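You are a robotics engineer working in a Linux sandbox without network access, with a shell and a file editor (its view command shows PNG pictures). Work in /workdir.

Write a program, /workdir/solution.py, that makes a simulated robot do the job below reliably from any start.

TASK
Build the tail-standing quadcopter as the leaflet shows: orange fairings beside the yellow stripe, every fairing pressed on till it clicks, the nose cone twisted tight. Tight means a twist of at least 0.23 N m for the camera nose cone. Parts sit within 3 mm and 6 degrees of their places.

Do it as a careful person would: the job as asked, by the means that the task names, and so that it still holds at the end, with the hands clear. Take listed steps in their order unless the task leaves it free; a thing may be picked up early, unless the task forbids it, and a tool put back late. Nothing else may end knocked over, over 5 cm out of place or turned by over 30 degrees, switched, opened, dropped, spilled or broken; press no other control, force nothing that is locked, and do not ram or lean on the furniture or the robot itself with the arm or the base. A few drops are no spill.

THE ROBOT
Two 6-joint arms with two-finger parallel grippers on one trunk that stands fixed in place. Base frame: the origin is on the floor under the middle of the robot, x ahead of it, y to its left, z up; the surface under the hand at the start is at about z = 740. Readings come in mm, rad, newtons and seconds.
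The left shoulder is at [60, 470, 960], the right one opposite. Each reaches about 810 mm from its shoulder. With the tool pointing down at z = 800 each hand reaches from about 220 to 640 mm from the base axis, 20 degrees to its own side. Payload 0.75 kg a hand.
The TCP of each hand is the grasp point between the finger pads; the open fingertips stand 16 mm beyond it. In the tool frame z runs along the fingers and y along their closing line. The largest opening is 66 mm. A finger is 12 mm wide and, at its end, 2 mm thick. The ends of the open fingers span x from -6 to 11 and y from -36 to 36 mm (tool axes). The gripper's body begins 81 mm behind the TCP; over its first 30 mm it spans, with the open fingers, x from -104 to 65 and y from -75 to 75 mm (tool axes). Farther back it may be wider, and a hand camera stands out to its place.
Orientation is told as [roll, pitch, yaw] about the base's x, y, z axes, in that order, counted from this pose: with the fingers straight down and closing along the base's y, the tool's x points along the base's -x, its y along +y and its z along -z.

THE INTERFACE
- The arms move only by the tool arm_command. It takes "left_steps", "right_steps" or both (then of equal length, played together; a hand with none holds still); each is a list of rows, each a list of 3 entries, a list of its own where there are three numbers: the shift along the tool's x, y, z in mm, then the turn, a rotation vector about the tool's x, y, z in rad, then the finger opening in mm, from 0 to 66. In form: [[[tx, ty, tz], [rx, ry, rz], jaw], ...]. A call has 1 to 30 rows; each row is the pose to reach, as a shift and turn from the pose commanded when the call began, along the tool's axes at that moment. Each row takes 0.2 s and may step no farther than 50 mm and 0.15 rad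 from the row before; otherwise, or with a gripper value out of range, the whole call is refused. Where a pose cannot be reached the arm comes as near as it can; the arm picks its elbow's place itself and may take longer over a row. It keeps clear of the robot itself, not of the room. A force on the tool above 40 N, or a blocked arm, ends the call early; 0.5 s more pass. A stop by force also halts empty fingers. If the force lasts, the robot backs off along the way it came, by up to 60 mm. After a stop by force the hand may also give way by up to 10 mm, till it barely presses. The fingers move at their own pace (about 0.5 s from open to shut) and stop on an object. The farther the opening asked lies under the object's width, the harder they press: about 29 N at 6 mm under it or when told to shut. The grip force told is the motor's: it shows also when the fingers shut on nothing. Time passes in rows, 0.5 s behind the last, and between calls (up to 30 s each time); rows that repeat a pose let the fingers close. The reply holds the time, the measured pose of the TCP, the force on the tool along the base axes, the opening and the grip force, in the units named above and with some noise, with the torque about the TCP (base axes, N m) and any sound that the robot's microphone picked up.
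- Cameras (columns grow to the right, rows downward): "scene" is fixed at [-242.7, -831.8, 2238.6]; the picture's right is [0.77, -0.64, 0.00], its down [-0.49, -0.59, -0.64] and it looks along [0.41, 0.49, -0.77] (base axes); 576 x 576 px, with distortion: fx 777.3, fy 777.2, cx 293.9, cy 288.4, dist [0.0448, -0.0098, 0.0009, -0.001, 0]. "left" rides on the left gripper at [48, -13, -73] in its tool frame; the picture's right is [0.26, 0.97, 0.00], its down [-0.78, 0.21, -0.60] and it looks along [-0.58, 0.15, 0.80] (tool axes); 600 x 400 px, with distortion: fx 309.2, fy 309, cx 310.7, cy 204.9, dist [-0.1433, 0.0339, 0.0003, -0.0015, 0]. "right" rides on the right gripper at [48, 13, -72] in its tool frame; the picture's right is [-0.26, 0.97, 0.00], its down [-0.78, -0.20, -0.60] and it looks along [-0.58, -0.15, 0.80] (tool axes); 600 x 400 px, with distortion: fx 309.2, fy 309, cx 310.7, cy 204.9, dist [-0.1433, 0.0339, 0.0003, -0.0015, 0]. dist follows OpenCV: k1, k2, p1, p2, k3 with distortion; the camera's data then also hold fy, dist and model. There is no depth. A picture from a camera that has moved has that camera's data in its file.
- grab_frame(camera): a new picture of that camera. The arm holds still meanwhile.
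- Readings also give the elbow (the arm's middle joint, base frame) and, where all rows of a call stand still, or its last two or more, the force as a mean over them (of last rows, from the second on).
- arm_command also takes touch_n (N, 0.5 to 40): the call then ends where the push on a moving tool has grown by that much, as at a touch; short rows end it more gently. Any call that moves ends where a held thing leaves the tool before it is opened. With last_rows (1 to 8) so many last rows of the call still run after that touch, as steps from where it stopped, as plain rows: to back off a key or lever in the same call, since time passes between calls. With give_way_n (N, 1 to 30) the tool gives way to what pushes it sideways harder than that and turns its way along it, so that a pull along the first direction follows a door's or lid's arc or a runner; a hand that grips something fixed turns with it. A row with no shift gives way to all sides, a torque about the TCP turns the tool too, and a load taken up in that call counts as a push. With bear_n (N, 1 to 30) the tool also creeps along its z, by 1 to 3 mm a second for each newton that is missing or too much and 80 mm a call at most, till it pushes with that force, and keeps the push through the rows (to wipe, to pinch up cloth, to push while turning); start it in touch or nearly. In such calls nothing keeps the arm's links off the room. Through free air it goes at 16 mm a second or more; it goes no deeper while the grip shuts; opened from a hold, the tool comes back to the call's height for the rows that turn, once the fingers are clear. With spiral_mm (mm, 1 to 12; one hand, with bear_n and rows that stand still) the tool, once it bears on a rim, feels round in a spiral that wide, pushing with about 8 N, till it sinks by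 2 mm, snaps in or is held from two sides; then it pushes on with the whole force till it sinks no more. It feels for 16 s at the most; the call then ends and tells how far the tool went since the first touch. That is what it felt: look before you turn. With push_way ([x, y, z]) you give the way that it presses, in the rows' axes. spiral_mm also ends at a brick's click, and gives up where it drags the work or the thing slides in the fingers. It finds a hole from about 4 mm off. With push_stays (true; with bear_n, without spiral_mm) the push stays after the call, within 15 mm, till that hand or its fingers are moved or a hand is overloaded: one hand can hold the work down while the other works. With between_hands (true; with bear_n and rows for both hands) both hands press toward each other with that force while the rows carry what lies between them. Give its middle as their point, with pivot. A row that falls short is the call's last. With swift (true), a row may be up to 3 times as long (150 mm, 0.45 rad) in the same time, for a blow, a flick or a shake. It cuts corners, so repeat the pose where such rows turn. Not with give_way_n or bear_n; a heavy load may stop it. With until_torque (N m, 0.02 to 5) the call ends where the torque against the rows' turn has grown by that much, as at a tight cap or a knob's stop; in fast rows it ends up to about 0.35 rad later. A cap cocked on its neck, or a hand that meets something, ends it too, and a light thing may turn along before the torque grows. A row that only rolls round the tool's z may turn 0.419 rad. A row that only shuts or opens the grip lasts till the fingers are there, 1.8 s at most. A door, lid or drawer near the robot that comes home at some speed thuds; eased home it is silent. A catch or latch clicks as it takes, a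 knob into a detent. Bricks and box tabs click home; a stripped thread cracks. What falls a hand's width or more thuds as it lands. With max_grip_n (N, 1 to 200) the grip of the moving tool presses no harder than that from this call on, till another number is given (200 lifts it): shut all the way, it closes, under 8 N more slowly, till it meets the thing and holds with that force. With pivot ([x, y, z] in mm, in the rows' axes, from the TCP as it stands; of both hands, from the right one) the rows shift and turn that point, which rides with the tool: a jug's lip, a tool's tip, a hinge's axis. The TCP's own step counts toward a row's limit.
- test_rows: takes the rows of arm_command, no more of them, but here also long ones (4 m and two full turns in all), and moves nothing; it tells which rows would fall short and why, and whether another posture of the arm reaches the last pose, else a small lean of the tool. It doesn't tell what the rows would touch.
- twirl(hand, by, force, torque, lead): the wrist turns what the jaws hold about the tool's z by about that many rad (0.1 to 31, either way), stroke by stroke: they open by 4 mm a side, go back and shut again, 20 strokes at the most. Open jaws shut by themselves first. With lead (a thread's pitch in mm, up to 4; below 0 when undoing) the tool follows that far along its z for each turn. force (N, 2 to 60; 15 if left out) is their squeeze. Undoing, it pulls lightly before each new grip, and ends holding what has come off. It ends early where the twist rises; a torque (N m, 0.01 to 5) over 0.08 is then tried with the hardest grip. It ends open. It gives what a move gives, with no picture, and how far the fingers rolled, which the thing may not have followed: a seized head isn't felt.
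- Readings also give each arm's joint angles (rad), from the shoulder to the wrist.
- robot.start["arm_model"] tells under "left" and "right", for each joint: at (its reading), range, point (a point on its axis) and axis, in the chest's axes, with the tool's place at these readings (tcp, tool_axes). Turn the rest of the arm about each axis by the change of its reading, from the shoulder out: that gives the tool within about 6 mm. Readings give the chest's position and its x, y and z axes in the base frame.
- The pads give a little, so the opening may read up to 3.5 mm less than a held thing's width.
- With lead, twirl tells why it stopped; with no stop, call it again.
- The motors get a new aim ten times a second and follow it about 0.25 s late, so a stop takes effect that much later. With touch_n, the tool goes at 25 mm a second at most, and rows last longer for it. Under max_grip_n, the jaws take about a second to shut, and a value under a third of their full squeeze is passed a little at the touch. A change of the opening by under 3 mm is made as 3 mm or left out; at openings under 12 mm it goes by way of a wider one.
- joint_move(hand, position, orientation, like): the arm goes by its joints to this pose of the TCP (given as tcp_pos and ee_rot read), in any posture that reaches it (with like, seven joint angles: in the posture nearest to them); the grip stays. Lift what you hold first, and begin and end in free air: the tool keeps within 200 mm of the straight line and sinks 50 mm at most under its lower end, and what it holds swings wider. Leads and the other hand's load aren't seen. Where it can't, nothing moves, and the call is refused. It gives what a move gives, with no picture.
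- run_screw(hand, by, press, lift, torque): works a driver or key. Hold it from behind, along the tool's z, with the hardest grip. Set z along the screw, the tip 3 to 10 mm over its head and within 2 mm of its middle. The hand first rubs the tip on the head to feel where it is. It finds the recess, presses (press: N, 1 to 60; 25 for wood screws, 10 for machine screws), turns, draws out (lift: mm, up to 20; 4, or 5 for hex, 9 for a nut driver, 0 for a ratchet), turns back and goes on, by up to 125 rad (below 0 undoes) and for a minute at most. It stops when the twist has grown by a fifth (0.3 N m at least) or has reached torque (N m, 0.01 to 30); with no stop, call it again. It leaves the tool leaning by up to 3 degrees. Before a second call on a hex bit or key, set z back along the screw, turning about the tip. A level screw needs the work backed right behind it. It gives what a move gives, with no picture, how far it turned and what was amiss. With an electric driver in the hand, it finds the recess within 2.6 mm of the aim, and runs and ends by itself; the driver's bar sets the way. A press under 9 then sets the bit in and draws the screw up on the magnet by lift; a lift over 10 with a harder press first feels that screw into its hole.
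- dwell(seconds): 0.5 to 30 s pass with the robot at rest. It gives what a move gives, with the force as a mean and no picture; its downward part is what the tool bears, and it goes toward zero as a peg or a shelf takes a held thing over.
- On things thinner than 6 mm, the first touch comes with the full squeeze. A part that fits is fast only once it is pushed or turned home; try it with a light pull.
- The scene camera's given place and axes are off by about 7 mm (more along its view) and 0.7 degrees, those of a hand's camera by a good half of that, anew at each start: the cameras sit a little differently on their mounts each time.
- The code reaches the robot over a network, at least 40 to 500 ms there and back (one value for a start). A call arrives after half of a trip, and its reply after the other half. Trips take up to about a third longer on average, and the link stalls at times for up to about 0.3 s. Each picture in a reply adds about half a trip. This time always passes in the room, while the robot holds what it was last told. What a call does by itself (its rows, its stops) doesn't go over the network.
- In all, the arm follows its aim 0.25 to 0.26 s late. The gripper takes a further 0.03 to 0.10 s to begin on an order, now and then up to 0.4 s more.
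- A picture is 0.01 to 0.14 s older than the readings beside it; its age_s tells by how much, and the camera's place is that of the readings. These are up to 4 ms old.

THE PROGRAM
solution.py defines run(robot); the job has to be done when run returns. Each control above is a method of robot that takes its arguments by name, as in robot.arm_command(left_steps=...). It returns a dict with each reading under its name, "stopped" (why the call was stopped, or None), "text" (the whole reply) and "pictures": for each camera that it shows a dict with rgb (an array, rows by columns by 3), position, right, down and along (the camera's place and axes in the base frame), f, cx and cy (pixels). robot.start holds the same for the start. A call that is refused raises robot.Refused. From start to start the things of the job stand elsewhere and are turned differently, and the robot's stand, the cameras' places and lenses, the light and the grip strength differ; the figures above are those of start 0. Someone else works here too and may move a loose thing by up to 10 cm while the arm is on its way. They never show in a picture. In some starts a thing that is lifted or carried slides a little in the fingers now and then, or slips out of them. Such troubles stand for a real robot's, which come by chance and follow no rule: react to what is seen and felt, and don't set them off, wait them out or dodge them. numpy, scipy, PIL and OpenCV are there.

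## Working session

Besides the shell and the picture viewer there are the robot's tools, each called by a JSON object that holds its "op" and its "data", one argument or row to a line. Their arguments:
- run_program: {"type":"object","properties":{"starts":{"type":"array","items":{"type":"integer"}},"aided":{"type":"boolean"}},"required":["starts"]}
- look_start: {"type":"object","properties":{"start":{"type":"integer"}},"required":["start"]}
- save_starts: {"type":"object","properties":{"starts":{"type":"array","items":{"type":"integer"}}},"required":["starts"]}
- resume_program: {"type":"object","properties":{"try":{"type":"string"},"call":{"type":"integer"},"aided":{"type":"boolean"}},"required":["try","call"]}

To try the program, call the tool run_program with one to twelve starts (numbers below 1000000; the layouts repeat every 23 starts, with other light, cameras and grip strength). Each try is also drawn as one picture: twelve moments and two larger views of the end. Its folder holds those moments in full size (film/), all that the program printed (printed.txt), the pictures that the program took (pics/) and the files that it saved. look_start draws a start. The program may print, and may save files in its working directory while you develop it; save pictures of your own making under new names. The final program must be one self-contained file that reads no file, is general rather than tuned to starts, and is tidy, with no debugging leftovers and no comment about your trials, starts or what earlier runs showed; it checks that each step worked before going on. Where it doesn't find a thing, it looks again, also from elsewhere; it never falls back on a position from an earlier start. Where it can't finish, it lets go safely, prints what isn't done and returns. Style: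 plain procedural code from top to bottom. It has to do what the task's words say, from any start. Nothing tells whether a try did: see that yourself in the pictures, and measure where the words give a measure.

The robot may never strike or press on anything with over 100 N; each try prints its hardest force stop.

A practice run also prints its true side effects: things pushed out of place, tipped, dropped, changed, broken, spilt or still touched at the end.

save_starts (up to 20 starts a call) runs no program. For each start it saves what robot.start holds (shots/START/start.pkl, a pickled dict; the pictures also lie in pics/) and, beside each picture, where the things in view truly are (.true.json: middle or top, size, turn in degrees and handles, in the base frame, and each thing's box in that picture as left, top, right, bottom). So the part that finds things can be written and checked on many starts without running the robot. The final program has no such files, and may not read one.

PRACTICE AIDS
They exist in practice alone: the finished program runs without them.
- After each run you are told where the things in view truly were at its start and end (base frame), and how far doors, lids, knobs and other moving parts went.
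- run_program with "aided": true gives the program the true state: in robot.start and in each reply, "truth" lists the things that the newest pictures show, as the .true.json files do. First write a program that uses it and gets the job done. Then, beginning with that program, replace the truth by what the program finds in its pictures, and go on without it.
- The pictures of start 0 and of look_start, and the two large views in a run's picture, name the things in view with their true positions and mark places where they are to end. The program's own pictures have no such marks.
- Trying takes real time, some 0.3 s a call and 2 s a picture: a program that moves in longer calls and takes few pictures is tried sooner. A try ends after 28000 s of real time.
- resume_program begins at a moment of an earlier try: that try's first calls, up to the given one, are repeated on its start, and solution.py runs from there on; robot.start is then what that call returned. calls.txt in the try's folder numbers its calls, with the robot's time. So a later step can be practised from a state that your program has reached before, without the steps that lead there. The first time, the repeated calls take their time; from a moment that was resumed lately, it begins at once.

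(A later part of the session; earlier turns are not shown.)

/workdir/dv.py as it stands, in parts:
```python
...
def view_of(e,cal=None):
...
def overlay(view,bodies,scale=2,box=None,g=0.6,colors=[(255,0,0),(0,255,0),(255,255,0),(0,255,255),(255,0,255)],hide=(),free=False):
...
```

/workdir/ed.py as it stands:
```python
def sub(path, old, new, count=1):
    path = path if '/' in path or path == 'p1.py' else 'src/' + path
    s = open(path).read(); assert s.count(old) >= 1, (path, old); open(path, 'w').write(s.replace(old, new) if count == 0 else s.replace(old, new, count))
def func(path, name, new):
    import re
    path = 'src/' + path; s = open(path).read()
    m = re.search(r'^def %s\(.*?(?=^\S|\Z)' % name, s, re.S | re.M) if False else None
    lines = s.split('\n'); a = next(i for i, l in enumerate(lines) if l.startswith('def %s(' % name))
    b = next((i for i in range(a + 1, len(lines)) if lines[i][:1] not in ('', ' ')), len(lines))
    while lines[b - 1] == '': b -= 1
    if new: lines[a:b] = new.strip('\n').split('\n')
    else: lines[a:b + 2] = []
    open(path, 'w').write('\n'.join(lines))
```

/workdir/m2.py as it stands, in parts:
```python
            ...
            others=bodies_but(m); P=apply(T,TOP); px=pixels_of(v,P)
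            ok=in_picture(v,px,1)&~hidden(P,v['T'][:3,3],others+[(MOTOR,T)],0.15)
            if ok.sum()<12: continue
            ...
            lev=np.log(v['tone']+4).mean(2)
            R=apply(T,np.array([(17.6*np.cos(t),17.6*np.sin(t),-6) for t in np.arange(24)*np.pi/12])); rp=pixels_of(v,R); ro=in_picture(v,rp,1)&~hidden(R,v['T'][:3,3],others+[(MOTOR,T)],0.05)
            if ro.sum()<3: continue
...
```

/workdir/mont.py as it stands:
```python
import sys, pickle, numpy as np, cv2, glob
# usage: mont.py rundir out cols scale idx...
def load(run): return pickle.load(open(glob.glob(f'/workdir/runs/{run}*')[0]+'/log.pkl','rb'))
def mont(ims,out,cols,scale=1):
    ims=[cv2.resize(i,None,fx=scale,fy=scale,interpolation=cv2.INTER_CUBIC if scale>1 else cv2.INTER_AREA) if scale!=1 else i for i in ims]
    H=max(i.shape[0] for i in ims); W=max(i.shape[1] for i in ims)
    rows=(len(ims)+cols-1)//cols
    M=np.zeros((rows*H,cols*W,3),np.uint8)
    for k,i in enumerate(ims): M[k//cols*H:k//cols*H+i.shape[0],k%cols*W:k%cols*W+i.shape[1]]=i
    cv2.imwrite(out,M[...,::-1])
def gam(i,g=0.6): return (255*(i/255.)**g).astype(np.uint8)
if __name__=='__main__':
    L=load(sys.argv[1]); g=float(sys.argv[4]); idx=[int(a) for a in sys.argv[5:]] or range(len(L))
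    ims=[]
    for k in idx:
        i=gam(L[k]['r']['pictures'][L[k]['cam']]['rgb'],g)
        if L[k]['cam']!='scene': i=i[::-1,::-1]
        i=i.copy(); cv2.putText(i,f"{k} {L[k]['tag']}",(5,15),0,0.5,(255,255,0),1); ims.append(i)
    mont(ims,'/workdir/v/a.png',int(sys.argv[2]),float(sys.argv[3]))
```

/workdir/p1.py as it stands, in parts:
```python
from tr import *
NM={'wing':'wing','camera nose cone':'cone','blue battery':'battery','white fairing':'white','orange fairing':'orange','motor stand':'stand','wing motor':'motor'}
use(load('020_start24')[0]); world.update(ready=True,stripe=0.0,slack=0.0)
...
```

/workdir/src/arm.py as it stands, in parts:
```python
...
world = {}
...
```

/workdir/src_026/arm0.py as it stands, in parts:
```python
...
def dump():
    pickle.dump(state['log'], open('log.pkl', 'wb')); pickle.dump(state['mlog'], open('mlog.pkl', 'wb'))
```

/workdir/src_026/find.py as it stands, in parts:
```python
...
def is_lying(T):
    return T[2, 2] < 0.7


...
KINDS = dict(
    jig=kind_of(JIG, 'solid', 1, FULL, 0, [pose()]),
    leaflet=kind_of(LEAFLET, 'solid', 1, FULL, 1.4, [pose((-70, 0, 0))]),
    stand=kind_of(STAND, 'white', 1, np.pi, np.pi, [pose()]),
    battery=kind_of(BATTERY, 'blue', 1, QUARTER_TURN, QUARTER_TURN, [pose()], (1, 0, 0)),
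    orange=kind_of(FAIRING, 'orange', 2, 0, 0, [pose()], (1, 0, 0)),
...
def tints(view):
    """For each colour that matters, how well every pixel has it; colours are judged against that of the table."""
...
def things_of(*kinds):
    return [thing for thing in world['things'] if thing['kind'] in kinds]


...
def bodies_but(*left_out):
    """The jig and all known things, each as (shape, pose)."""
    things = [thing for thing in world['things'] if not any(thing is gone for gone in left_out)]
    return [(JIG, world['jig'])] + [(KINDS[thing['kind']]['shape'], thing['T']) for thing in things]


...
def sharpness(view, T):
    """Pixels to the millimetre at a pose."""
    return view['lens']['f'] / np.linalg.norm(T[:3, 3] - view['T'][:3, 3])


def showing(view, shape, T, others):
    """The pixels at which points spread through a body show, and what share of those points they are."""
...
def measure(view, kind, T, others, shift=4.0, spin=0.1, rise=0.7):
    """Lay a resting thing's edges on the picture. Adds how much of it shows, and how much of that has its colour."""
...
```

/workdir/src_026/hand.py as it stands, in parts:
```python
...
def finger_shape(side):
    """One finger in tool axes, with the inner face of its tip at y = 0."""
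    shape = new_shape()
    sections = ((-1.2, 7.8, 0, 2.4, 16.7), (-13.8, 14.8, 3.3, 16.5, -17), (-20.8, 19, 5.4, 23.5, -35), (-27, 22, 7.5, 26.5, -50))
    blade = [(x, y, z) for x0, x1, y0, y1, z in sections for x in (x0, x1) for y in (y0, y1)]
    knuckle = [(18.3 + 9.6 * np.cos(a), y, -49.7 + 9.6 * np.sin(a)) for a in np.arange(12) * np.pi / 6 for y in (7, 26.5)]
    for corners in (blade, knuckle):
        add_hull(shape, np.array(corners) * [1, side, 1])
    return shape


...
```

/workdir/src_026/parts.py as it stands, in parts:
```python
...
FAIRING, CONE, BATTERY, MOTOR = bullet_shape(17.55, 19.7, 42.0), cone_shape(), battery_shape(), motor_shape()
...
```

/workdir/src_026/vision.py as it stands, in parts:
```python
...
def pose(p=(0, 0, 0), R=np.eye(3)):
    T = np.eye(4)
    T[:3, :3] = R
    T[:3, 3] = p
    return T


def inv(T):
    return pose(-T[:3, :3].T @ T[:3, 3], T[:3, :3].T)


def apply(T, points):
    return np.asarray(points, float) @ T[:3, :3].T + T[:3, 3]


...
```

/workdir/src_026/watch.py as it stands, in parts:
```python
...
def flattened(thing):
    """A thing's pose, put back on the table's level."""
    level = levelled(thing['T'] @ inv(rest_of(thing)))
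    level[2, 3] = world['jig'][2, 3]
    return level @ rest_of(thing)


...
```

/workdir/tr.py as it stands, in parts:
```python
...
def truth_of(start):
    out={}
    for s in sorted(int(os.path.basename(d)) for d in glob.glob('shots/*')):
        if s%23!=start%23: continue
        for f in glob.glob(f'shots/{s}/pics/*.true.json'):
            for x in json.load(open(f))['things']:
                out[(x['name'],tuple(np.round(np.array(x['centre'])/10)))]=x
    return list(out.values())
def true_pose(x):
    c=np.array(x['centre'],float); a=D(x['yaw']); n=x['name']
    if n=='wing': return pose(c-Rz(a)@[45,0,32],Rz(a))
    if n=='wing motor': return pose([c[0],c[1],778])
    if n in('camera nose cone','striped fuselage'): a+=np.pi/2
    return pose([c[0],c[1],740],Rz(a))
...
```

```bash
cd /workdir && grep -n -A12 "^def hidden\|^def in_picture" src/vision.py; grep -n -A2 "^def " src/vision.py | grep -v '^--' | grep -e 'def ' | cut -c1-140
```

```text
162:def hidden(points, eye, bodies, swell=-0.25):
163-    """Which of the points cannot be seen from eye for the bodies, each a (shape, pose)."""
164-    out = np.zeros(len(points), bool)
165-    for shape, T in bodies:
166-        back = inv(T)
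167-        start = apply(back, eye)
168-        rays = apply(back, points) - start
169-        length = np.linalg.norm(rays, axis=1)
170-        for planes, middle, radius, _ in shape['hulls']:
171-            along = np.clip(rays @ (middle - start) / length ** 2, 0, 1)
172-            miss = np.linalg.norm(start + along[:, None] * rays - middle, axis=1)
173-            near = np.flatnonzero(~out & (miss < radius + max(swell, 0)))
174-            if len(near) == 0:
--
219:def in_picture(view, pixels, margin=3):
220-    height, width = view['free'].shape
221-    u, v = pixels[..., 0], pixels[..., 1]
222-    inside = (u > margin) & (u < width - 1 - margin) & (v > margin) & (v < height - 1 - margin)
223-    return inside & view['free'][np.clip(v, 0, height - 1).round().astype(int), np.clip(u, 0, width - 1).round().astype(int)]
224-
225-
226-def sample(image, pixels):
227-    grid = pixels.astype(np.float32)
228-    return cv2.remap(image, grid[..., 0], grid[..., 1], cv2.INTER_LINEAR, borderMode=cv2.BORDER_REPLICATE)
229-
230-
231-def outlines(view, shape, T):
3:def turn(vector):
7:def turn_of(R):
11:def Rx(a):
15:def Ry(a):
19:def Rz(a):
23:def pose(p=(0, 0, 0), R=np.eye(3)):
30:def inv(T):
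34:def apply(T, points):
38:def nudged(T, step):
43:def gap(T, start):
48:def raised(T, height):
52:def turned(T, angle, point=(0, 0, 0)):
58:def bearing(vector):
62:def levelled(T):
66:def unit(v):
70:def wrap(angle, period=2 * np.pi):
76:def new_shape():
81:def add_lines(shape, corners, T=np.eye(4), closed=False, step=1.5):
91:def add_arc(shape, radius, z, T=np.eye(4), start=0.0, end=2 * np.pi, step=1.5):
98:def add_hull(shape, corners, T=np.eye(4)):
106:def add_box(shape, x, y, z, T=np.eye(4), step=1.5, foot=True):
115:def add_lathe(shape, profile, T=np.eye(4), step=1.5):
129:def add_loft(shape, first, second):
135:def middle_of(shape):
139:def edges_seen_from(shape, eye):
162:def hidden(points, eye, bodies, swell=-0.25):
186:def project(lens, X):
198:def rays_of(lens, pixels):
204:def make_view(picture):
215:def pixels_of(view, points):
219:def in_picture(view, pixels, margin=3):
226:def sample(image, pixels):
231:def outlines(view, shape, T):
246:def filled(polygons, size):
253:def cover(view, bodies):
257:def visible_edges(view, shape, T, bodies):
271:def edge_strength(view, pixels, normals, reach):
282:def find_edges(view, pixels, normals, reach):
296:def pixel_slopes(view, points, normals):
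302:def edge_maps(view, blur):
316:def edge_score(view, pixels, normals, blur):
325:def edge_terms(view, shape, T, bodies, reach):
336:def match(views, shape, T, spread, others=(), reaches=(5, 4, 3, 2, 1.5), guess=None):
357:def spread_of(shift, angle):
```

```bash
cd /workdir && sed -i 's/\[(MOTOR,T)\],0.15)/[(MOTOR,T)])/; s/\[(MOTOR,T)\],0.05)/[(MOTOR,T)])/' m2.py && (python3 m2.py 026_start46 026_start50 026_start56 026_start58 > /tmp/a.txt 2>&1 & python3 m2.py 026_start60 026_start62 026_start63 026_start64 > /tmp/b.txt 2>&1; wait); cat /tmp/a.txt /tmp/b.txt; sed -n 204,214p src/vision.py; sed -n 257,358p src/vision.py
```

```text
full 62 dark [0.   0.   0.1  0.31 0.52 0.71 0.82] con [-0.36 -0.21  0.02  0.55  1.11  1.41  1.5 ]
empty 62 dark [0.15 0.24 0.48 0.72 0.88 1.   1.  ] con [-1.4  -0.57 -0.37 -0.1   0.3   1.25  1.45]
['(0.82,-0.36,25,56,483,0)', '(0.56,-0.21,39,56,659,1)', '(0.30,-0.19,40,50,391,3)', '(0.00,-0.03,40,46,443,3)', '(0.00,-0.02,44,56,778,1)', '(0.45,-0.02,40,50,475,3)', '(0.17,0.01,17,46,370,0)', '(0.00,0.09,50,50,548,2)']
['(0.49,1.45,23,56,391,1)', '(0.66,1.36,26,56,586,1)', '(0.49,0.87,52,56,501,2)', '(0.15,0.83,46,56,270,1)', '(0.45,0.40,49,56,391,2)', '(0.67,0.34,49,56,265,1)', '(0.65,0.30,52,56,297,1)', '(0.25,0.28,21,56,435,1)']
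full 49 dark [0.   0.   0.03 0.32 0.47 0.51 0.55] con [-0.17 -0.1   0.01  0.51  0.99  1.15  1.42]
empty 67 dark [0.16 0.29 0.46 0.69 0.82 0.99 1.  ] con [-1.1  -0.73 -0.33  0.    0.48  0.74  0.94]
['(0.23,-0.17,38,64,393,3)', '(0.43,-0.09,37,62,347,0)', '(0.31,-0.08,31,64,320,0)', '(0.13,-0.06,34,63,534,3)', '(0.03,-0.04,40,62,411,3)', '(0.00,0.03,49,62,542,2)', '(0.00,0.18,49,63,664,2)', '(0.00,0.19,50,64,476,1)']
['(0.45,0.94,22,62,250,1)', '(0.26,0.80,34,60,333,1)', '(0.39,0.61,23,62,285,2)', '(0.53,0.60,49,60,333,3)', '(0.58,0.60,34,63,491,2)', '(0.66,0.53,22,60,391,2)', '(0.49,0.53,35,62,250,3)', '(0.57,0.44,47,63,285,3)']
def make_view(picture):
    """A picture prepared for measuring, with the camera's pose as it is told."""
    axes = np.column_stack([picture['right'], picture['down'], picture['along']])
    told = pose(picture['position'], Rotation.from_matrix(axes).as_matrix())
    lens = dict(f=picture['f'], fy=picture.get('fy', picture['f']), cx=picture['cx'], cy=picture['cy'],
                dist=np.asarray(picture.get('dist', np.zeros(5)), float))
    rgb = np.asarray(picture['rgb']).astype(np.float32)
    return dict(rgb=rgb, tone=cv2.GaussianBlur(rgb, (0, 0), 0.6), lens=lens, told=told, T=told.copy(),
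                free=np.ones(rgb.shape[:2], bool))


def visible_edges(view, shape, T, bodies):
    """Edge samples of one body that this view should show: indices, points, pixels and normals in the picture."""
    eye = view['T'][:3, 3]
    points, tangents = edges_seen_from(shape, apply(inv(T), eye))
    to_camera = inv(view['T']) @ T
    X = apply(to_camera, points)
    pixels = project(view['lens'], X)
    along = project(view['lens'], X + 0.1 * tangents @ to_camera[:3, :3].T) - pixels
    speed = np.linalg.norm(along, axis=1) * np.linalg.norm(X, axis=1) / (0.1 * view['lens']['f'])
    keep = np.flatnonzero((X[:, 2] > 15) & (speed > 0.2) & in_picture(view, pixels))
    keep = keep[~hidden(apply(T, points[keep]), eye, bodies)]
    return keep, points[keep], pixels[keep], unit(along[keep, ::-1] * [1, -1])


def edge_strength(view, pixels, normals, reach):
    """Contrast across each edge sample, at half-pixel offsets along its normal."""
    offsets = np.arange(-2 * reach - 4, 2 * reach + 5) * 0.5
    line = pixels[:, None] + offsets[None, :, None] * normals[:, None]
    side = normals[:, None, ::-1] * [1, -1]
    tone = sum(sample(view['tone'], line + k * side) for k in (-1.2, 0, 1.2)) / 3
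    change = np.linalg.norm(tone[:, 3:] - tone[:, :-3], axis=2) / np.sqrt(3)
    level = (tone[:, 3:] + tone[:, :-3]).mean(2) / 2
    return (offsets[3:] + offsets[:-3]) / 2, change, level


def find_edges(view, pixels, normals, reach):
    """Offset to the likeliest edge within reach pixels of each sample, and how much to trust it."""
    offsets, change, level = edge_strength(view, pixels, normals, int(np.ceil(reach)))
    middle = change[:, 1:-1]
    clear = np.clip((middle - 1.0) / (4 + 0.06 * level[:, 1:-1]), 0, None)
    peak = (middle >= change[:, :-2]) & (middle > change[:, 2:])
    worth = peak * clear / (1 + 0.5 * clear) * np.exp(-(offsets[1:-1] / reach) ** 2)
    k = worth.argmax(1)
    n = np.arange(len(k))
    a, b, c = change[n, k], change[n, k + 1], change[n, k + 2]
    offset = offsets[k + 1] + 0.5 * np.clip(0.5 * (a - c) / np.minimum(a - 2 * b + c, -1e-6), -0.5, 0.5)
    return offset, np.minimum(clear[n, k], 1) ** 2 * (worth[n, k] > 0)


def pixel_slopes(view, points, normals):
    """How far each point moves along its normal in the picture per mm along the base axes."""
    base = pixels_of(view, points)
    return np.stack([((pixels_of(view, points + 0.01 * axis) - base) * normals).sum(1) / 0.01 for axis in np.eye(3)], 1)


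def edge_maps(view, blur):
    """Edge contrast for eight directions of the normal, saturated so that faint edges count too."""
    if blur not in view:
        tone = cv2.GaussianBlur(view['rgb'], (0, 0), 1.0)
        gx, gy = (cv2.Sobel(tone, cv2.CV_32F, *d, scale=0.125) for d in ((1, 0), (0, 1)))
        xx, xy, yy = (gx * gx).mean(2), (gx * gy).mean(2), (gy * gy).mean(2)
        size = np.sqrt(xx + yy)
        clear = np.clip((size - 0.6) / (1.5 + 0.025 * tone.mean(2)), 0, 1) * view['free']
        angle = 0.5 * np.arctan2(2 * xy, xx - yy)
        maps = [(clear * np.cos(angle - k * np.pi / 8) ** 12).astype(np.float32) for k in range(8)]
        view[blur] = np.array([cv2.GaussianBlur(m, (0, 0), blur) - cv2.GaussianBlur(m, (0, 0), 3 * blur + 3) for m in maps])
    return view[blur]


def edge_score(view, pixels, normals, blur):
    """Mean edge response for sets of samples; the last axis but one runs over the samples."""
    maps = edge_maps(view, blur)
    way = np.round(np.arctan2(normals[..., 1], normals[..., 0]) * 8 / np.pi).astype(int) % 8
    u = np.clip(pixels[..., 0] + 0.5, 0, maps.shape[2] - 1).astype(int)
    v = np.clip(pixels[..., 1] + 0.5, 0, maps.shape[1] - 1).astype(int)
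    return (maps[way, v, u] * in_picture(view, pixels, 1)).mean(-1)


def edge_terms(view, shape, T, bodies, reach):
    """For one body in one view: offsets of the edges found, their weights, and their slopes by a nudge of the body."""
    _, points, pixels, normals = visible_edges(view, shape, T, bodies)
    if len(points) < 6:
        return np.zeros((0, 6)), np.zeros(0), np.zeros(0)
    offsets, weights = find_edges(view, pixels, normals, reach)
    points = apply(T, points)
    slopes = pixel_slopes(view, points, normals)
    return np.c_[slopes, np.cross(points - T[:3, 3], slopes)], offsets, weights


def match(views, shape, T, spread, others=(), reaches=(5, 4, 3, 2, 1.5), guess=None):
    """The pose that lays a body's edges on those of the pictures, what they tell of it, and the share that fits.

    spread is the covariance of the nudge that may lead from the guess to the true pose."""
    guess = T if guess is None else guess
    belief = np.linalg.inv(spread)
    for reach in reaches:
        terms = [edge_terms(view, shape, T, [(shape, T)] + list(others), reach) for view in views]
        J, offsets, weights = (np.concatenate(part) for part in zip(*terms))
        step, misfit, known = np.zeros(6), offsets, np.zeros((6, 6))
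        for k in range(5):
            width = max(0.6, reach / (1 + 0.7 * k))
            trust = weights / (1 + (misfit / width) ** 2) ** 2 / width ** 2
            known = J.T @ (J * trust[:, None])
            step = np.linalg.solve(known + belief, J.T @ (trust * offsets) - belief @ gap(T, guess))
            misfit = offsets - J @ step
        T = nudged(T, step)
    good = (weights * (np.abs(misfit) < 0.7)).sum()
    return dict(T=T, known=known, share=good / max(len(weights), 1), count=good)


def spread_of(shift, angle):
    return np.diag(np.r_[np.ones(3) * shift, np.ones(3) * angle] ** 2)
```

```bash
cd /workdir && cat tr.py | head -30; cat > m3.py <<'EOF'
from dv import *
from tr import truth_of, true_pose
NM={'wing':'wing','camera nose cone':'cone','blue battery':'battery','white fairing':'white','orange fairing':'orange','motor stand':'stand'}
rows=[]
for run in sys.argv[1:]:
    L=load(run); st=int(run.split('start')[1]); tr=truth_of(st%23)
    F=true_pose([x for x in tr if x['name']=='striped fuselage'][0])
    for e in L[16::2]:
        if e['cam']=='scene' or e['snap'][1][e['cam']]['held']: continue
        v=view_of(e); world['slack']=0
        M=world['jig']@inv(pose(F[:3,3]))
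        for t in list(world['things']):
            if t['seat'] or t['kind']=='leaflet' or is_lying(t['T']): continue
            c=[M@true_pose(x) for x in tr if NM.get(x['name'])==t['kind']]
            if not c: continue
            G=min(c,key=lambda G:np.linalg.norm((G-t['T'])[:3,3]))
            if np.linalg.norm((G-t['T'])[:3,3])>5: continue
            k=t['kind']; o=bodies_but(t); px,shown=showing(v,KINDS[k]['shape'],t['T'],o); s=sharpness(v,t['T'])
            if shown<0.3 or s<0.3: continue
            c0=tints(v)[KINDS[k]['tint']][px[:,1],px[:,0]].mean()
            f=measure(v,k,flattened(t),o); d=v['T'][:3,3]-t['T'][:3,3]
            rows.append((list(KINDS).index(k),s,shown,d[2]/np.linalg.norm(d),np.linalg.norm((f['T']-t['T'])[:2,3]),np.linalg.norm((f['T']-G)[:2,3]),f['share'],f['colour'],c0,st,e['n']))
pickle.dump(rows,open('/tmp/m3_%s.pkl'%sys.argv[1],'wb'))
EOF
(python3 m3.py 026_start46 026_start50 026_start56 026_start58 026_start47 > /tmp/a.txt 2>&1 & python3 m3.py 026_start60 026_start62 026_start63 026_start64 026_start49 > /tmp/b.txt 2>&1; wait); cat /tmp/a.txt /tmp/b.txt; python3 - <<'EOF'
import pickle,glob,numpy as np
np.set_printoptions(suppress=True,precision=2,linewidth=200)
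A=np.array(sum((pickle.load(open(f,'rb')) for f in glob.glob('/tmp/m3_*.pkl')),[]))
Q=A[:,1]*A[:,2]
for lo,hi in ((0,.3),(.3,.45),(.45,.6),(.6,.8),(.8,1.1),(1.1,1.5),(1.5,9)):
    B=A[(Q>lo)&(Q<=hi)]; print(lo,hi,len(B),'err',np.percentile(B[:,5],[50,90,98,100]),'share',np.percentile(B[:,6],[0,2,10,50]),'c0',np.percentile(B[:,8],[0,2,10,50]))
print(A[(A[:,5]>5)|(A[:,8]<0.55)|(A[:,6]<0.33)][:30])
EOF
```

```text
from dv import *
import json
def truth_of(start):
    out={}
    for s in sorted(int(os.path.basename(d)) for d in glob.glob('shots/*')):
        if s%23!=start%23: continue
        for f in glob.glob(f'shots/{s}/pics/*.true.json'):
            for x in json.load(open(f))['things']:
                out[(x['name'],tuple(np.round(np.array(x['centre'])/10)))]=x
    return list(out.values())
def true_pose(x):
    c=np.array(x['centre'],float); a=D(x['yaw']); n=x['name']
    if n=='wing': return pose(c-Rz(a)@[45,0,32],Rz(a))
    if n=='wing motor': return pose([c[0],c[1],778])
    if n in('camera nose cone','striped fuselage'): a+=np.pi/2
    return pose([c[0],c[1],740],Rz(a))
STARTS=(24,26,28,30,33,35,37,40,43,44)
0 0.3 50 err [1.37 3.71 5.84 6.43] share [0.4  0.41 0.56 0.8 ] c0 [0.37 0.38 0.76 0.95]
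0.3 0.45 88 err [1.21 3.24 5.34 5.75] share [0.13 0.47 0.59 0.76] c0 [0.54 0.6  0.71 0.96]
0.45 0.6 131 err [1.4  3.43 5.29 6.77] share [0.4  0.53 0.63 0.8 ] c0 [0.52 0.64 0.83 0.98]
0.6 0.8 203 err [1.42 3.31 4.52 5.4 ] share [0.35 0.41 0.55 0.75] c0 [0.61 0.66 0.72 0.98]
0.8 1.1 191 err [1.25 3.3  4.84 6.3 ] share [0.36 0.48 0.62 0.8 ] c0 [0.66 0.71 0.87 0.99]
1.1 1.5 90 err [0.9  2.73 3.51 6.11] share [0.5  0.53 0.6  0.79] c0 [0.65 0.68 0.73 0.98]
1.5 9 92 err [0.77 2.14 2.96 3.21] share [0.47 0.56 0.61 0.8 ] c0 [0.68 0.69 0.84 0.99]
[[  4.     0.83   1.     0.33   2.4    6.3    0.98   1.     1.    60.   280.  ]
 [  3.     0.72   0.59   0.28   7.36   5.19   0.76   0.73   0.72  60.   373.  ]
 [  2.     1.42   0.35   0.28   4.26   2.7    0.88   0.52   0.52  60.   524.  ]
 [  3.     0.6    0.67   0.52   3.5    0.66   0.8    0.46   0.54  62.    46.  ]
 [  3.     0.64   1.     0.55   3.42   5.4    0.82   0.73   0.75  63.    39.  ]
 [  5.     0.33   1.     0.07   2.93   5.7    0.94   0.98   0.98  63.   126.  ]
 [  7.     0.84   0.49   0.69   4.15   4.49   0.13   0.97   0.98  64.    42.  ]
 [  7.     1.69   0.48   0.58   6.2    5.1    0.83   0.83   0.82  64.   105.  ]
 [  3.     0.64   0.96   0.38   5.5    5.25   0.69   0.67   0.66  64.   411.  ]
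 [  4.     0.43   1.     0.37   5.78   5.75   1.     0.99   0.98  49.    88.  ]
 [  4.     0.37   1.     0.32   4.95   5.21   0.99   0.99   0.95  49.    88.  ]
 [  7.     0.58   0.93   0.51   4.8    5.72   0.8    1.     0.99  49.   100.  ]
 [  3.     0.43   1.     0.25   3.31   5.03   0.64   0.68   0.57  46.   182.  ]
 [  3.     1.21   1.     0.51   7.1    6.11   0.53   0.73   0.73  46.   474.  ]
 [  3.     0.63   0.89   0.52   4.03   5.89   0.52   0.6    0.56  46.   634.  ]
 [  3.     0.72   0.34   0.22   0.44   2.22   0.96   0.38   0.38  50.    74.  ]
 [  4.     0.94   1.     0.36   2.69   5.7    1.     1.     1.    50.   274.  ]
 [  3.     0.93   1.     0.28   4.02   5.67   0.84   0.68   0.72  50.   504.  ]
 [  4.     0.48   0.39   0.21   3.8    6.43   0.6    0.87   0.76  56.   184.  ]
 [  5.     0.42   0.34   0.18   2.57   5.83   0.86   0.95   0.94  56.   184.  ]
 [  3.     0.57   0.36   0.49   7.81   5.17   0.8    0.71   0.61  58.    46.  ]
 [  6.     0.59   0.35   0.39   4.33   1.58   0.76   0.43   0.37  47.    43.  ]
 [  3.     0.5    0.99   0.28   7.77   6.77   0.68   0.74   0.76  47.   160.  ]
 [  5.     0.55   1.     0.29   2.39   5.     0.94   0.99   0.99  47.   438.  ]]
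```

```bash
cd /workdir && for d in runs/026_start*; do grep -e " found " -e reconsidered $d/notes.txt | grep -v scene | sed "s/^/${d:14} /" | cut -c1-100; done | awk '$2>53 || $NF<0.6 || $(NF-1)<1.15'; echo; grep -h "found scene" runs/026*/notes.txt | awk '{k=$4; w=$(NF-1); s=$NF; if(!(k in m)||w<m[k])m[k]=w; if(!(k in n)||s<n[k])n[k]=s} END{for(k in m)print k,m[k],n[k]}'
```

```text
46 333 found right battery [686.3 -202.2 740.6] [0.00 0.00 1.0] 0.99 0.66
46 641 found right battery [681.1 -196.5 742.0] [-0.00 -0.00 1.0] 0.88 0.55
47 278 found right battery [653.8 -166.1 741.9] [0.00 -0.00 1.0] 1.01 0.69
47 342 found right battery [661.7 -99.0 754.6] [-0.4 -0.9 0.00] 0.96 0.64
47 351 found right motor [562.9 -158.0 753.3] [-0.3 1.0 0.14] 0.94 0.69
47 366 found right battery [572.6 -407.9 751.2] [-0.5 -0.9 -0.00] 1.05 0.67
47 500 found right motor [579.5 -121.6 754.1] [0.5 -0.9 0.14] 1.29 0.62
47 532 found right motor [579.6 -155.8 753.7] [0.4 0.9 0.14] 1.02 0.60
49 49 found left wing [499.2 301.7 740.3] [0.00 0.00 1.0] 1.05 0.81
49 83 found right battery [675.2 -310.2 739.2] [-0.00 -0.00 1.0] 1.20 0.84
49 422 found left battery [678.8 -315.2 739.9] [-0.00 0.00 1.0] 1.13 0.90
49 422 found left motor [588.3 103.1 753.9] [0.8 -0.6 0.14] 0.98 0.58
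49 578 found right battery [678.1 -310.3 739.2] [0.00 0.00 1.0] 1.25 0.79
49 578 found right cone [749.1 -320.2 739.0] [-0.00 -0.00 1.0] 1.25 0.82
56 28 found right wing [549.3 127.4 740.2] [-0.00 0.00 1.0] 0.93 0.53
56 182 found left battery [702.3 -128.5 740.5] [0.00 0.00 1.0] 1.30 0.93
56 182 found left cone [713.3 -220.0 740.2] [0.00 -0.00 1.0] 0.95 0.82
56 790 found right leaflet [801.3 519.9 740.7] [0.00 -0.00 1.0] 0.99 0.56
58 388 found right white [712.5 -318.1 740.1] [0.00 -0.00 1.0] 1.65 0.76
58 585 found right battery [292.9 59.7 738.1] [0.00 -0.00 1.0] 0.96 0.54
60 586 found right cone [673.2 -281.6 739.9] [-0.00 -0.00 1.0] 0.92 0.63
62 53 found right battery [633.0 -135.8 740.6] [-0.00 0.00 1.0] 0.86 0.49
63 190 found left white [293.1 -61.5 739.5] [0.00 -0.00 1.0] 1.55 0.75
63 283 found right orange [532.2 -426.5 738.5] [-0.00 0.00 1.0] 1.75 0.95
63 432 found left motor [423.0 71.3 754.5] [0.8 0.6 0.14] 1.06 0.56
63 674 found right battery [668.2 -269.2 737.6] [-0.00 0.00 1.0] 1.37 0.87
64 245 found left battery [648.2 -214.8 740.3] [0.00 -0.00 1.0] 1.19 0.86
64 245 found left orange [599.1 -322.4 740.0] [-0.00 0.00 1.0] 1.26 1.00
64 245 found left cone [760.5 -236.8 739.6] [0.00 0.00 1.0] 1.37 0.91
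64 245 found left white [580.5 -256.1 757.7] [-0.8 0.5 0.00] 1.58 0.86
64 245 found left white [676.3 -351.1 739.8] [-0.00 -0.00 1.0] 1.20 0.51
64 278 found right white [564.6 -245.6 740.4] [-0.00 0.00 1.0] 1.88 0.96

orange 1.30 0.63
battery 1.06 0.63
stand 1.32 0.59
white 1.53 0.76
wing 0.93 0.55
leaflet 1.04 0.54
cone 1.32 0.62
```

```bash
cd /workdir && for d in runs/026_start*; do grep " recheck " $d/notes.txt | awk -v s=${d:14} '{sh=$(NF-2); c=$(NF-1); w=$NF; if(!(sh>(c>0.9?0.3:0.4)&&c>0.55)&&(w>0.6||c<0.3)) printf "%s/%s %s %s %s %s | ", s,$1,$3,sh,c,w}'; done; echo
```

```text
46/23 white 0.07 0.93 1.00 | 46/23 cone 0.09 0.81 1.00 | 46/25 white 0.30 1.00 1.00 | 46/49 wing 0.23 0.63 1.00 | 46/49 wing 0.35 0.68 1.00 | 46/333 battery 0.34 0.66 1.00 | 46/639 battery 0.36 0.68 1.00 | 47/278 battery 0.34 0.72 0.86 | 47/342 battery 0.19 0.36 1.00 | 47/348 motor 0.11 0.37 1.00 | 47/366 battery 0.32 0.43 1.00 | 47/532 motor 0.30 0.66 1.00 | 49/24 battery 0.26 0.61 1.00 | 49/28 white 0.06 0.75 1.00 | 49/49 wing 0.25 0.53 1.00 | 49/83 battery 0.37 0.67 0.98 | 49/422 motor 0.23 0.41 1.00 | 49/422 battery 0.61 0.55 0.94 | 49/578 battery 0.39 0.69 1.00 | 49/578 cone 0.63 0.48 1.00 | 50/23 battery 0.38 0.75 1.00 | 56/49 wing 0.13 0.41 1.00 | 56/49 cone 0.30 0.91 0.99 | 56/51 wing 0.28 0.37 1.00 | 56/51 wing 0.38 0.70 1.00 | 56/165 battery 0.10 0.00 0.34 | 56/182 cone 0.41 0.18 1.00 | 58/48 white 0.30 1.00 1.00 | 58/328 white 0.26 1.00 0.94 | 58/585 battery 0.25 0.52 1.00 | 60/47 wing 0.32 0.90 0.98 | 60/49 wing 0.25 0.90 1.00 | 60/584 cone 0.39 0.88 0.88 | 62/46 battery 0.80 0.46 0.67 | 63/28 battery 0.39 0.65 1.00 | 63/115 white 0.21 0.00 0.32 | 63/244 orange 0.14 0.00 0.64 | 63/674 battery 0.36 0.57 1.00 | 64/207 white 0.13 0.00 1.00 | 64/207 battery 0.10 0.00 0.88 | 64/207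 orange 0.01 0.00 0.71 | 64/207 white 0.00 0.00 0.32 | 64/213 cone 0.03 0.97 0.68 | 64/278 white 0.20 0.87 1.00 | 
```

```bash
cd /workdir && cat > m4.py <<'EOF'
from dv import *
ims=[]
for a in sys.argv[1:]:
    s,n=a.split('/'); run=s if '_' in s else '026_start'+s
    e=[e for e in load(run) if e['n']==int(n)][0]; v=view_of(e)
    ims.append(overlay(v,bodies_but(),1))
mont(ims,'v/a.png',2)
EOF
python3 m4.py 64/207 56/165 63/115 63/244
```

```text
(no output)
```

View /workdir/v/a.png

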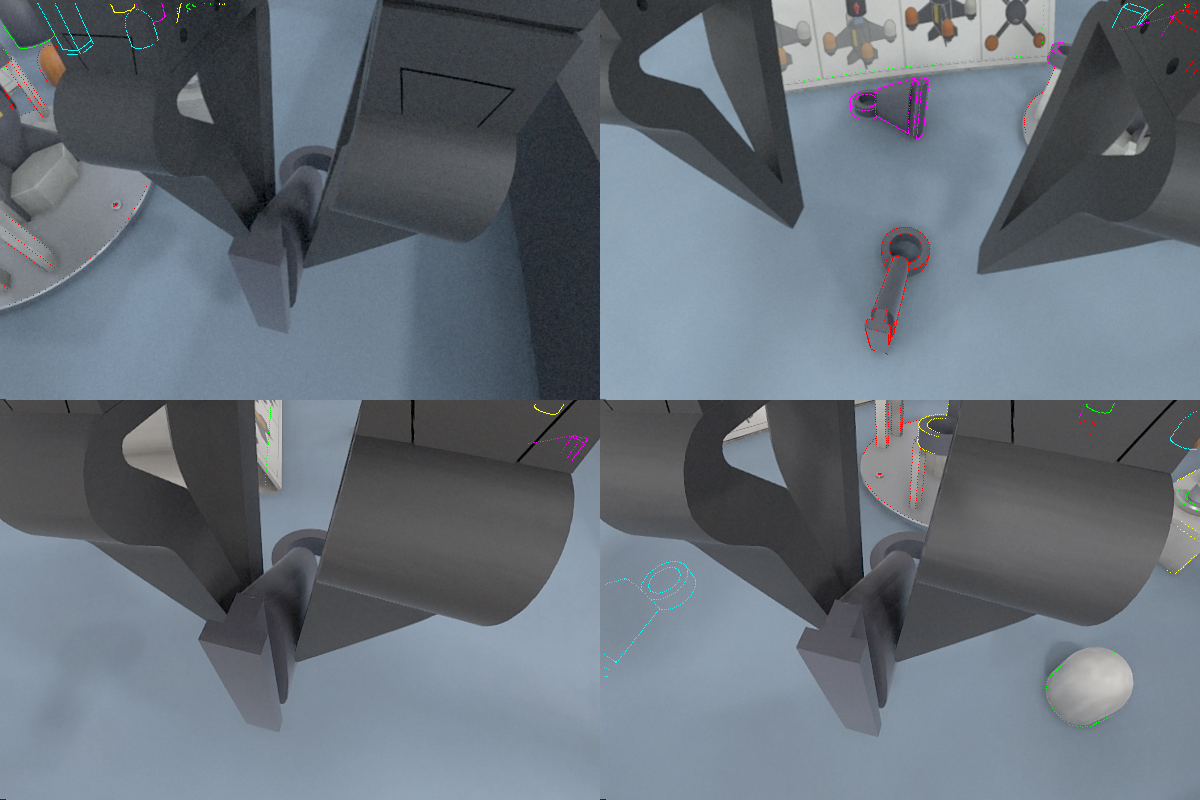

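```bash
cd /workdir && python3 - <<'EOF'
from ed import *
sub('hand.py', """    for corners in (blade, knuckle):
""", """    root = list(itertools.product((-38, 16), (3, 29), (-80, -46)))
    for corners in (blade, knuckle, root):
""")
EOF
sed -n 231,256p src/vision.py; sed -i 's/overlay(v,bodies_but(),1)/overlay(v,bodies_but(),1,free=True)/' m4.py; python3 m4.py 64/207 56/165 63/115 63/244
```

```text
def outlines(view, shape, T):
    """The polygons in the picture that a body's hulls cover."""
    polygons = []
    for _, middle, radius, corners in shape['hulls']:
        to_camera = inv(view['T']) @ T
        if len(corners) <= 24 and radius > 0.15 * np.linalg.norm(apply(to_camera, middle)):
            share = np.linspace(0, 0.5, 7)[:, None, None, None]
            corners = (corners * share + corners[:, None] * (1 - share)).reshape(-1, 3)
        X = apply(to_camera, corners)
        X = X[X[:, 2] > 0.45 * np.hypot(X[:, 0], X[:, 1])]
        if len(X) > 2:
            polygons.append(cv2.convexHull(project(view['lens'], X).astype(np.float32))[:, 0])
    return polygons


def filled(polygons, size):
    mask = np.zeros(size, np.uint8)
    for polygon in polygons:
        cv2.fillConvexPoly(mask, np.round(16 * polygon).astype(np.int32), 1, shift=4)
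    return mask


def cover(view, bodies):
    return filled([polygon for shape, T in bodies for polygon in outlines(view, shape, T)], view['free'].shape)
```

View /workdir/v/a.png

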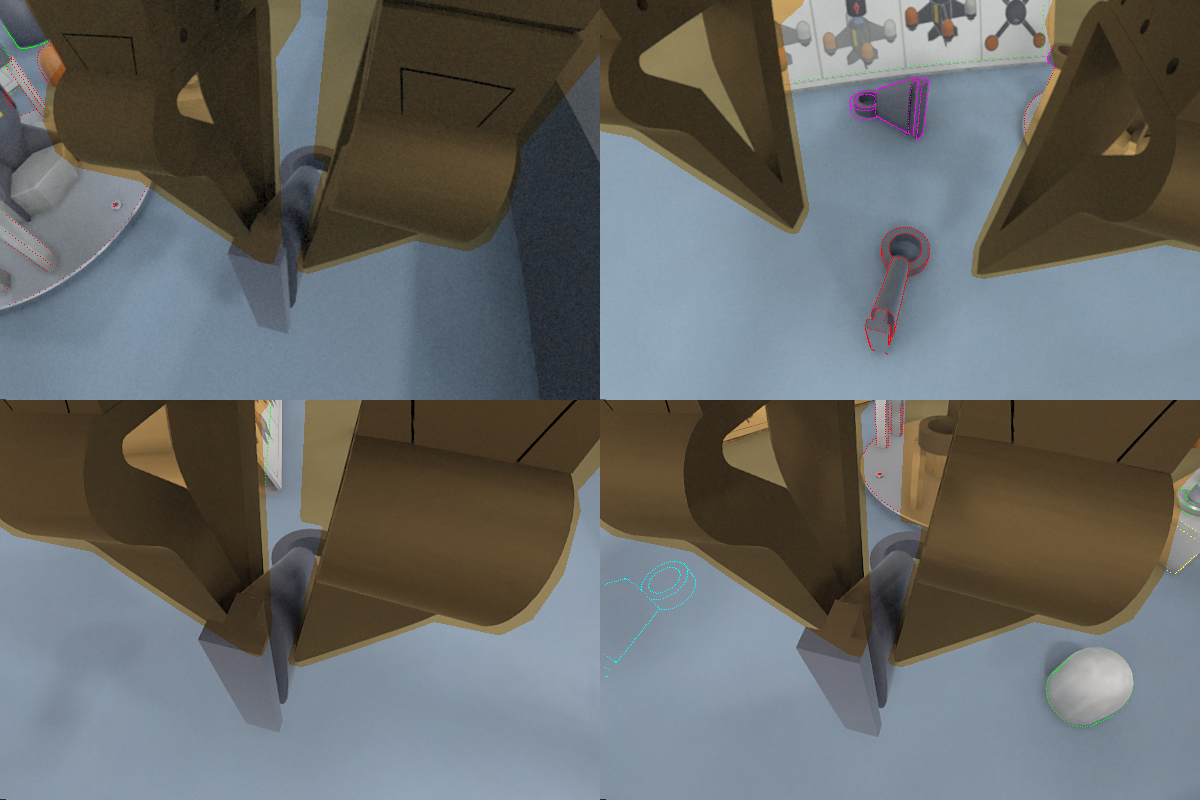

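```bash
cd /workdir && sed -i 's/product((-38, 16), (3, 29), (-80, -46))/product((-38, 16), (7, 29), (-80, -46))/' src/hand.py && cat > m5.py <<'EOF'
from dv import *
ims=[]; keep=[]
for d in sorted(glob.glob('runs/026_start*')):
    run=d[5:]; L=load(run); k=0
    notes=[l.split() for l in open(d+'/notes.txt')]
    first=[int(p[0]) for p in notes if p[1:3]==['MOVE','cone']]
    if not first: continue
    for e in L:
        if e['cam']=='scene' or e['n']<first[0] or e['snap'][1][e['cam']]['held']: continue
        v=view_of(e); t=things_of('cone')
        if not t: continue
        t=t[0]; s=sharpness(v,t['T'])
        if s>1.2 and showing(v,CONE,t['T'],bodies_but(t))[1]>0.4:
            keep.append((run,e['n'])); k+=1
            if k in(1,4,6) :
                im=cv2.resize(overlay(v,[],1,(apply(t['T'],[0,0,45]),min(85*s,399),min(85*s,399)),0.45),(170,170)); cv2.putText(im,'%s/%d'%(run[9:],e['n']),(2,12),0,0.4,(255,255,0)); ims.append(im)
pickle.dump(keep,open('/tmp/cones.pkl','wb')); print(len(keep))
mont(ims,'v/a.png',7)
EOF
python3 m5.py
```

```text
89
```

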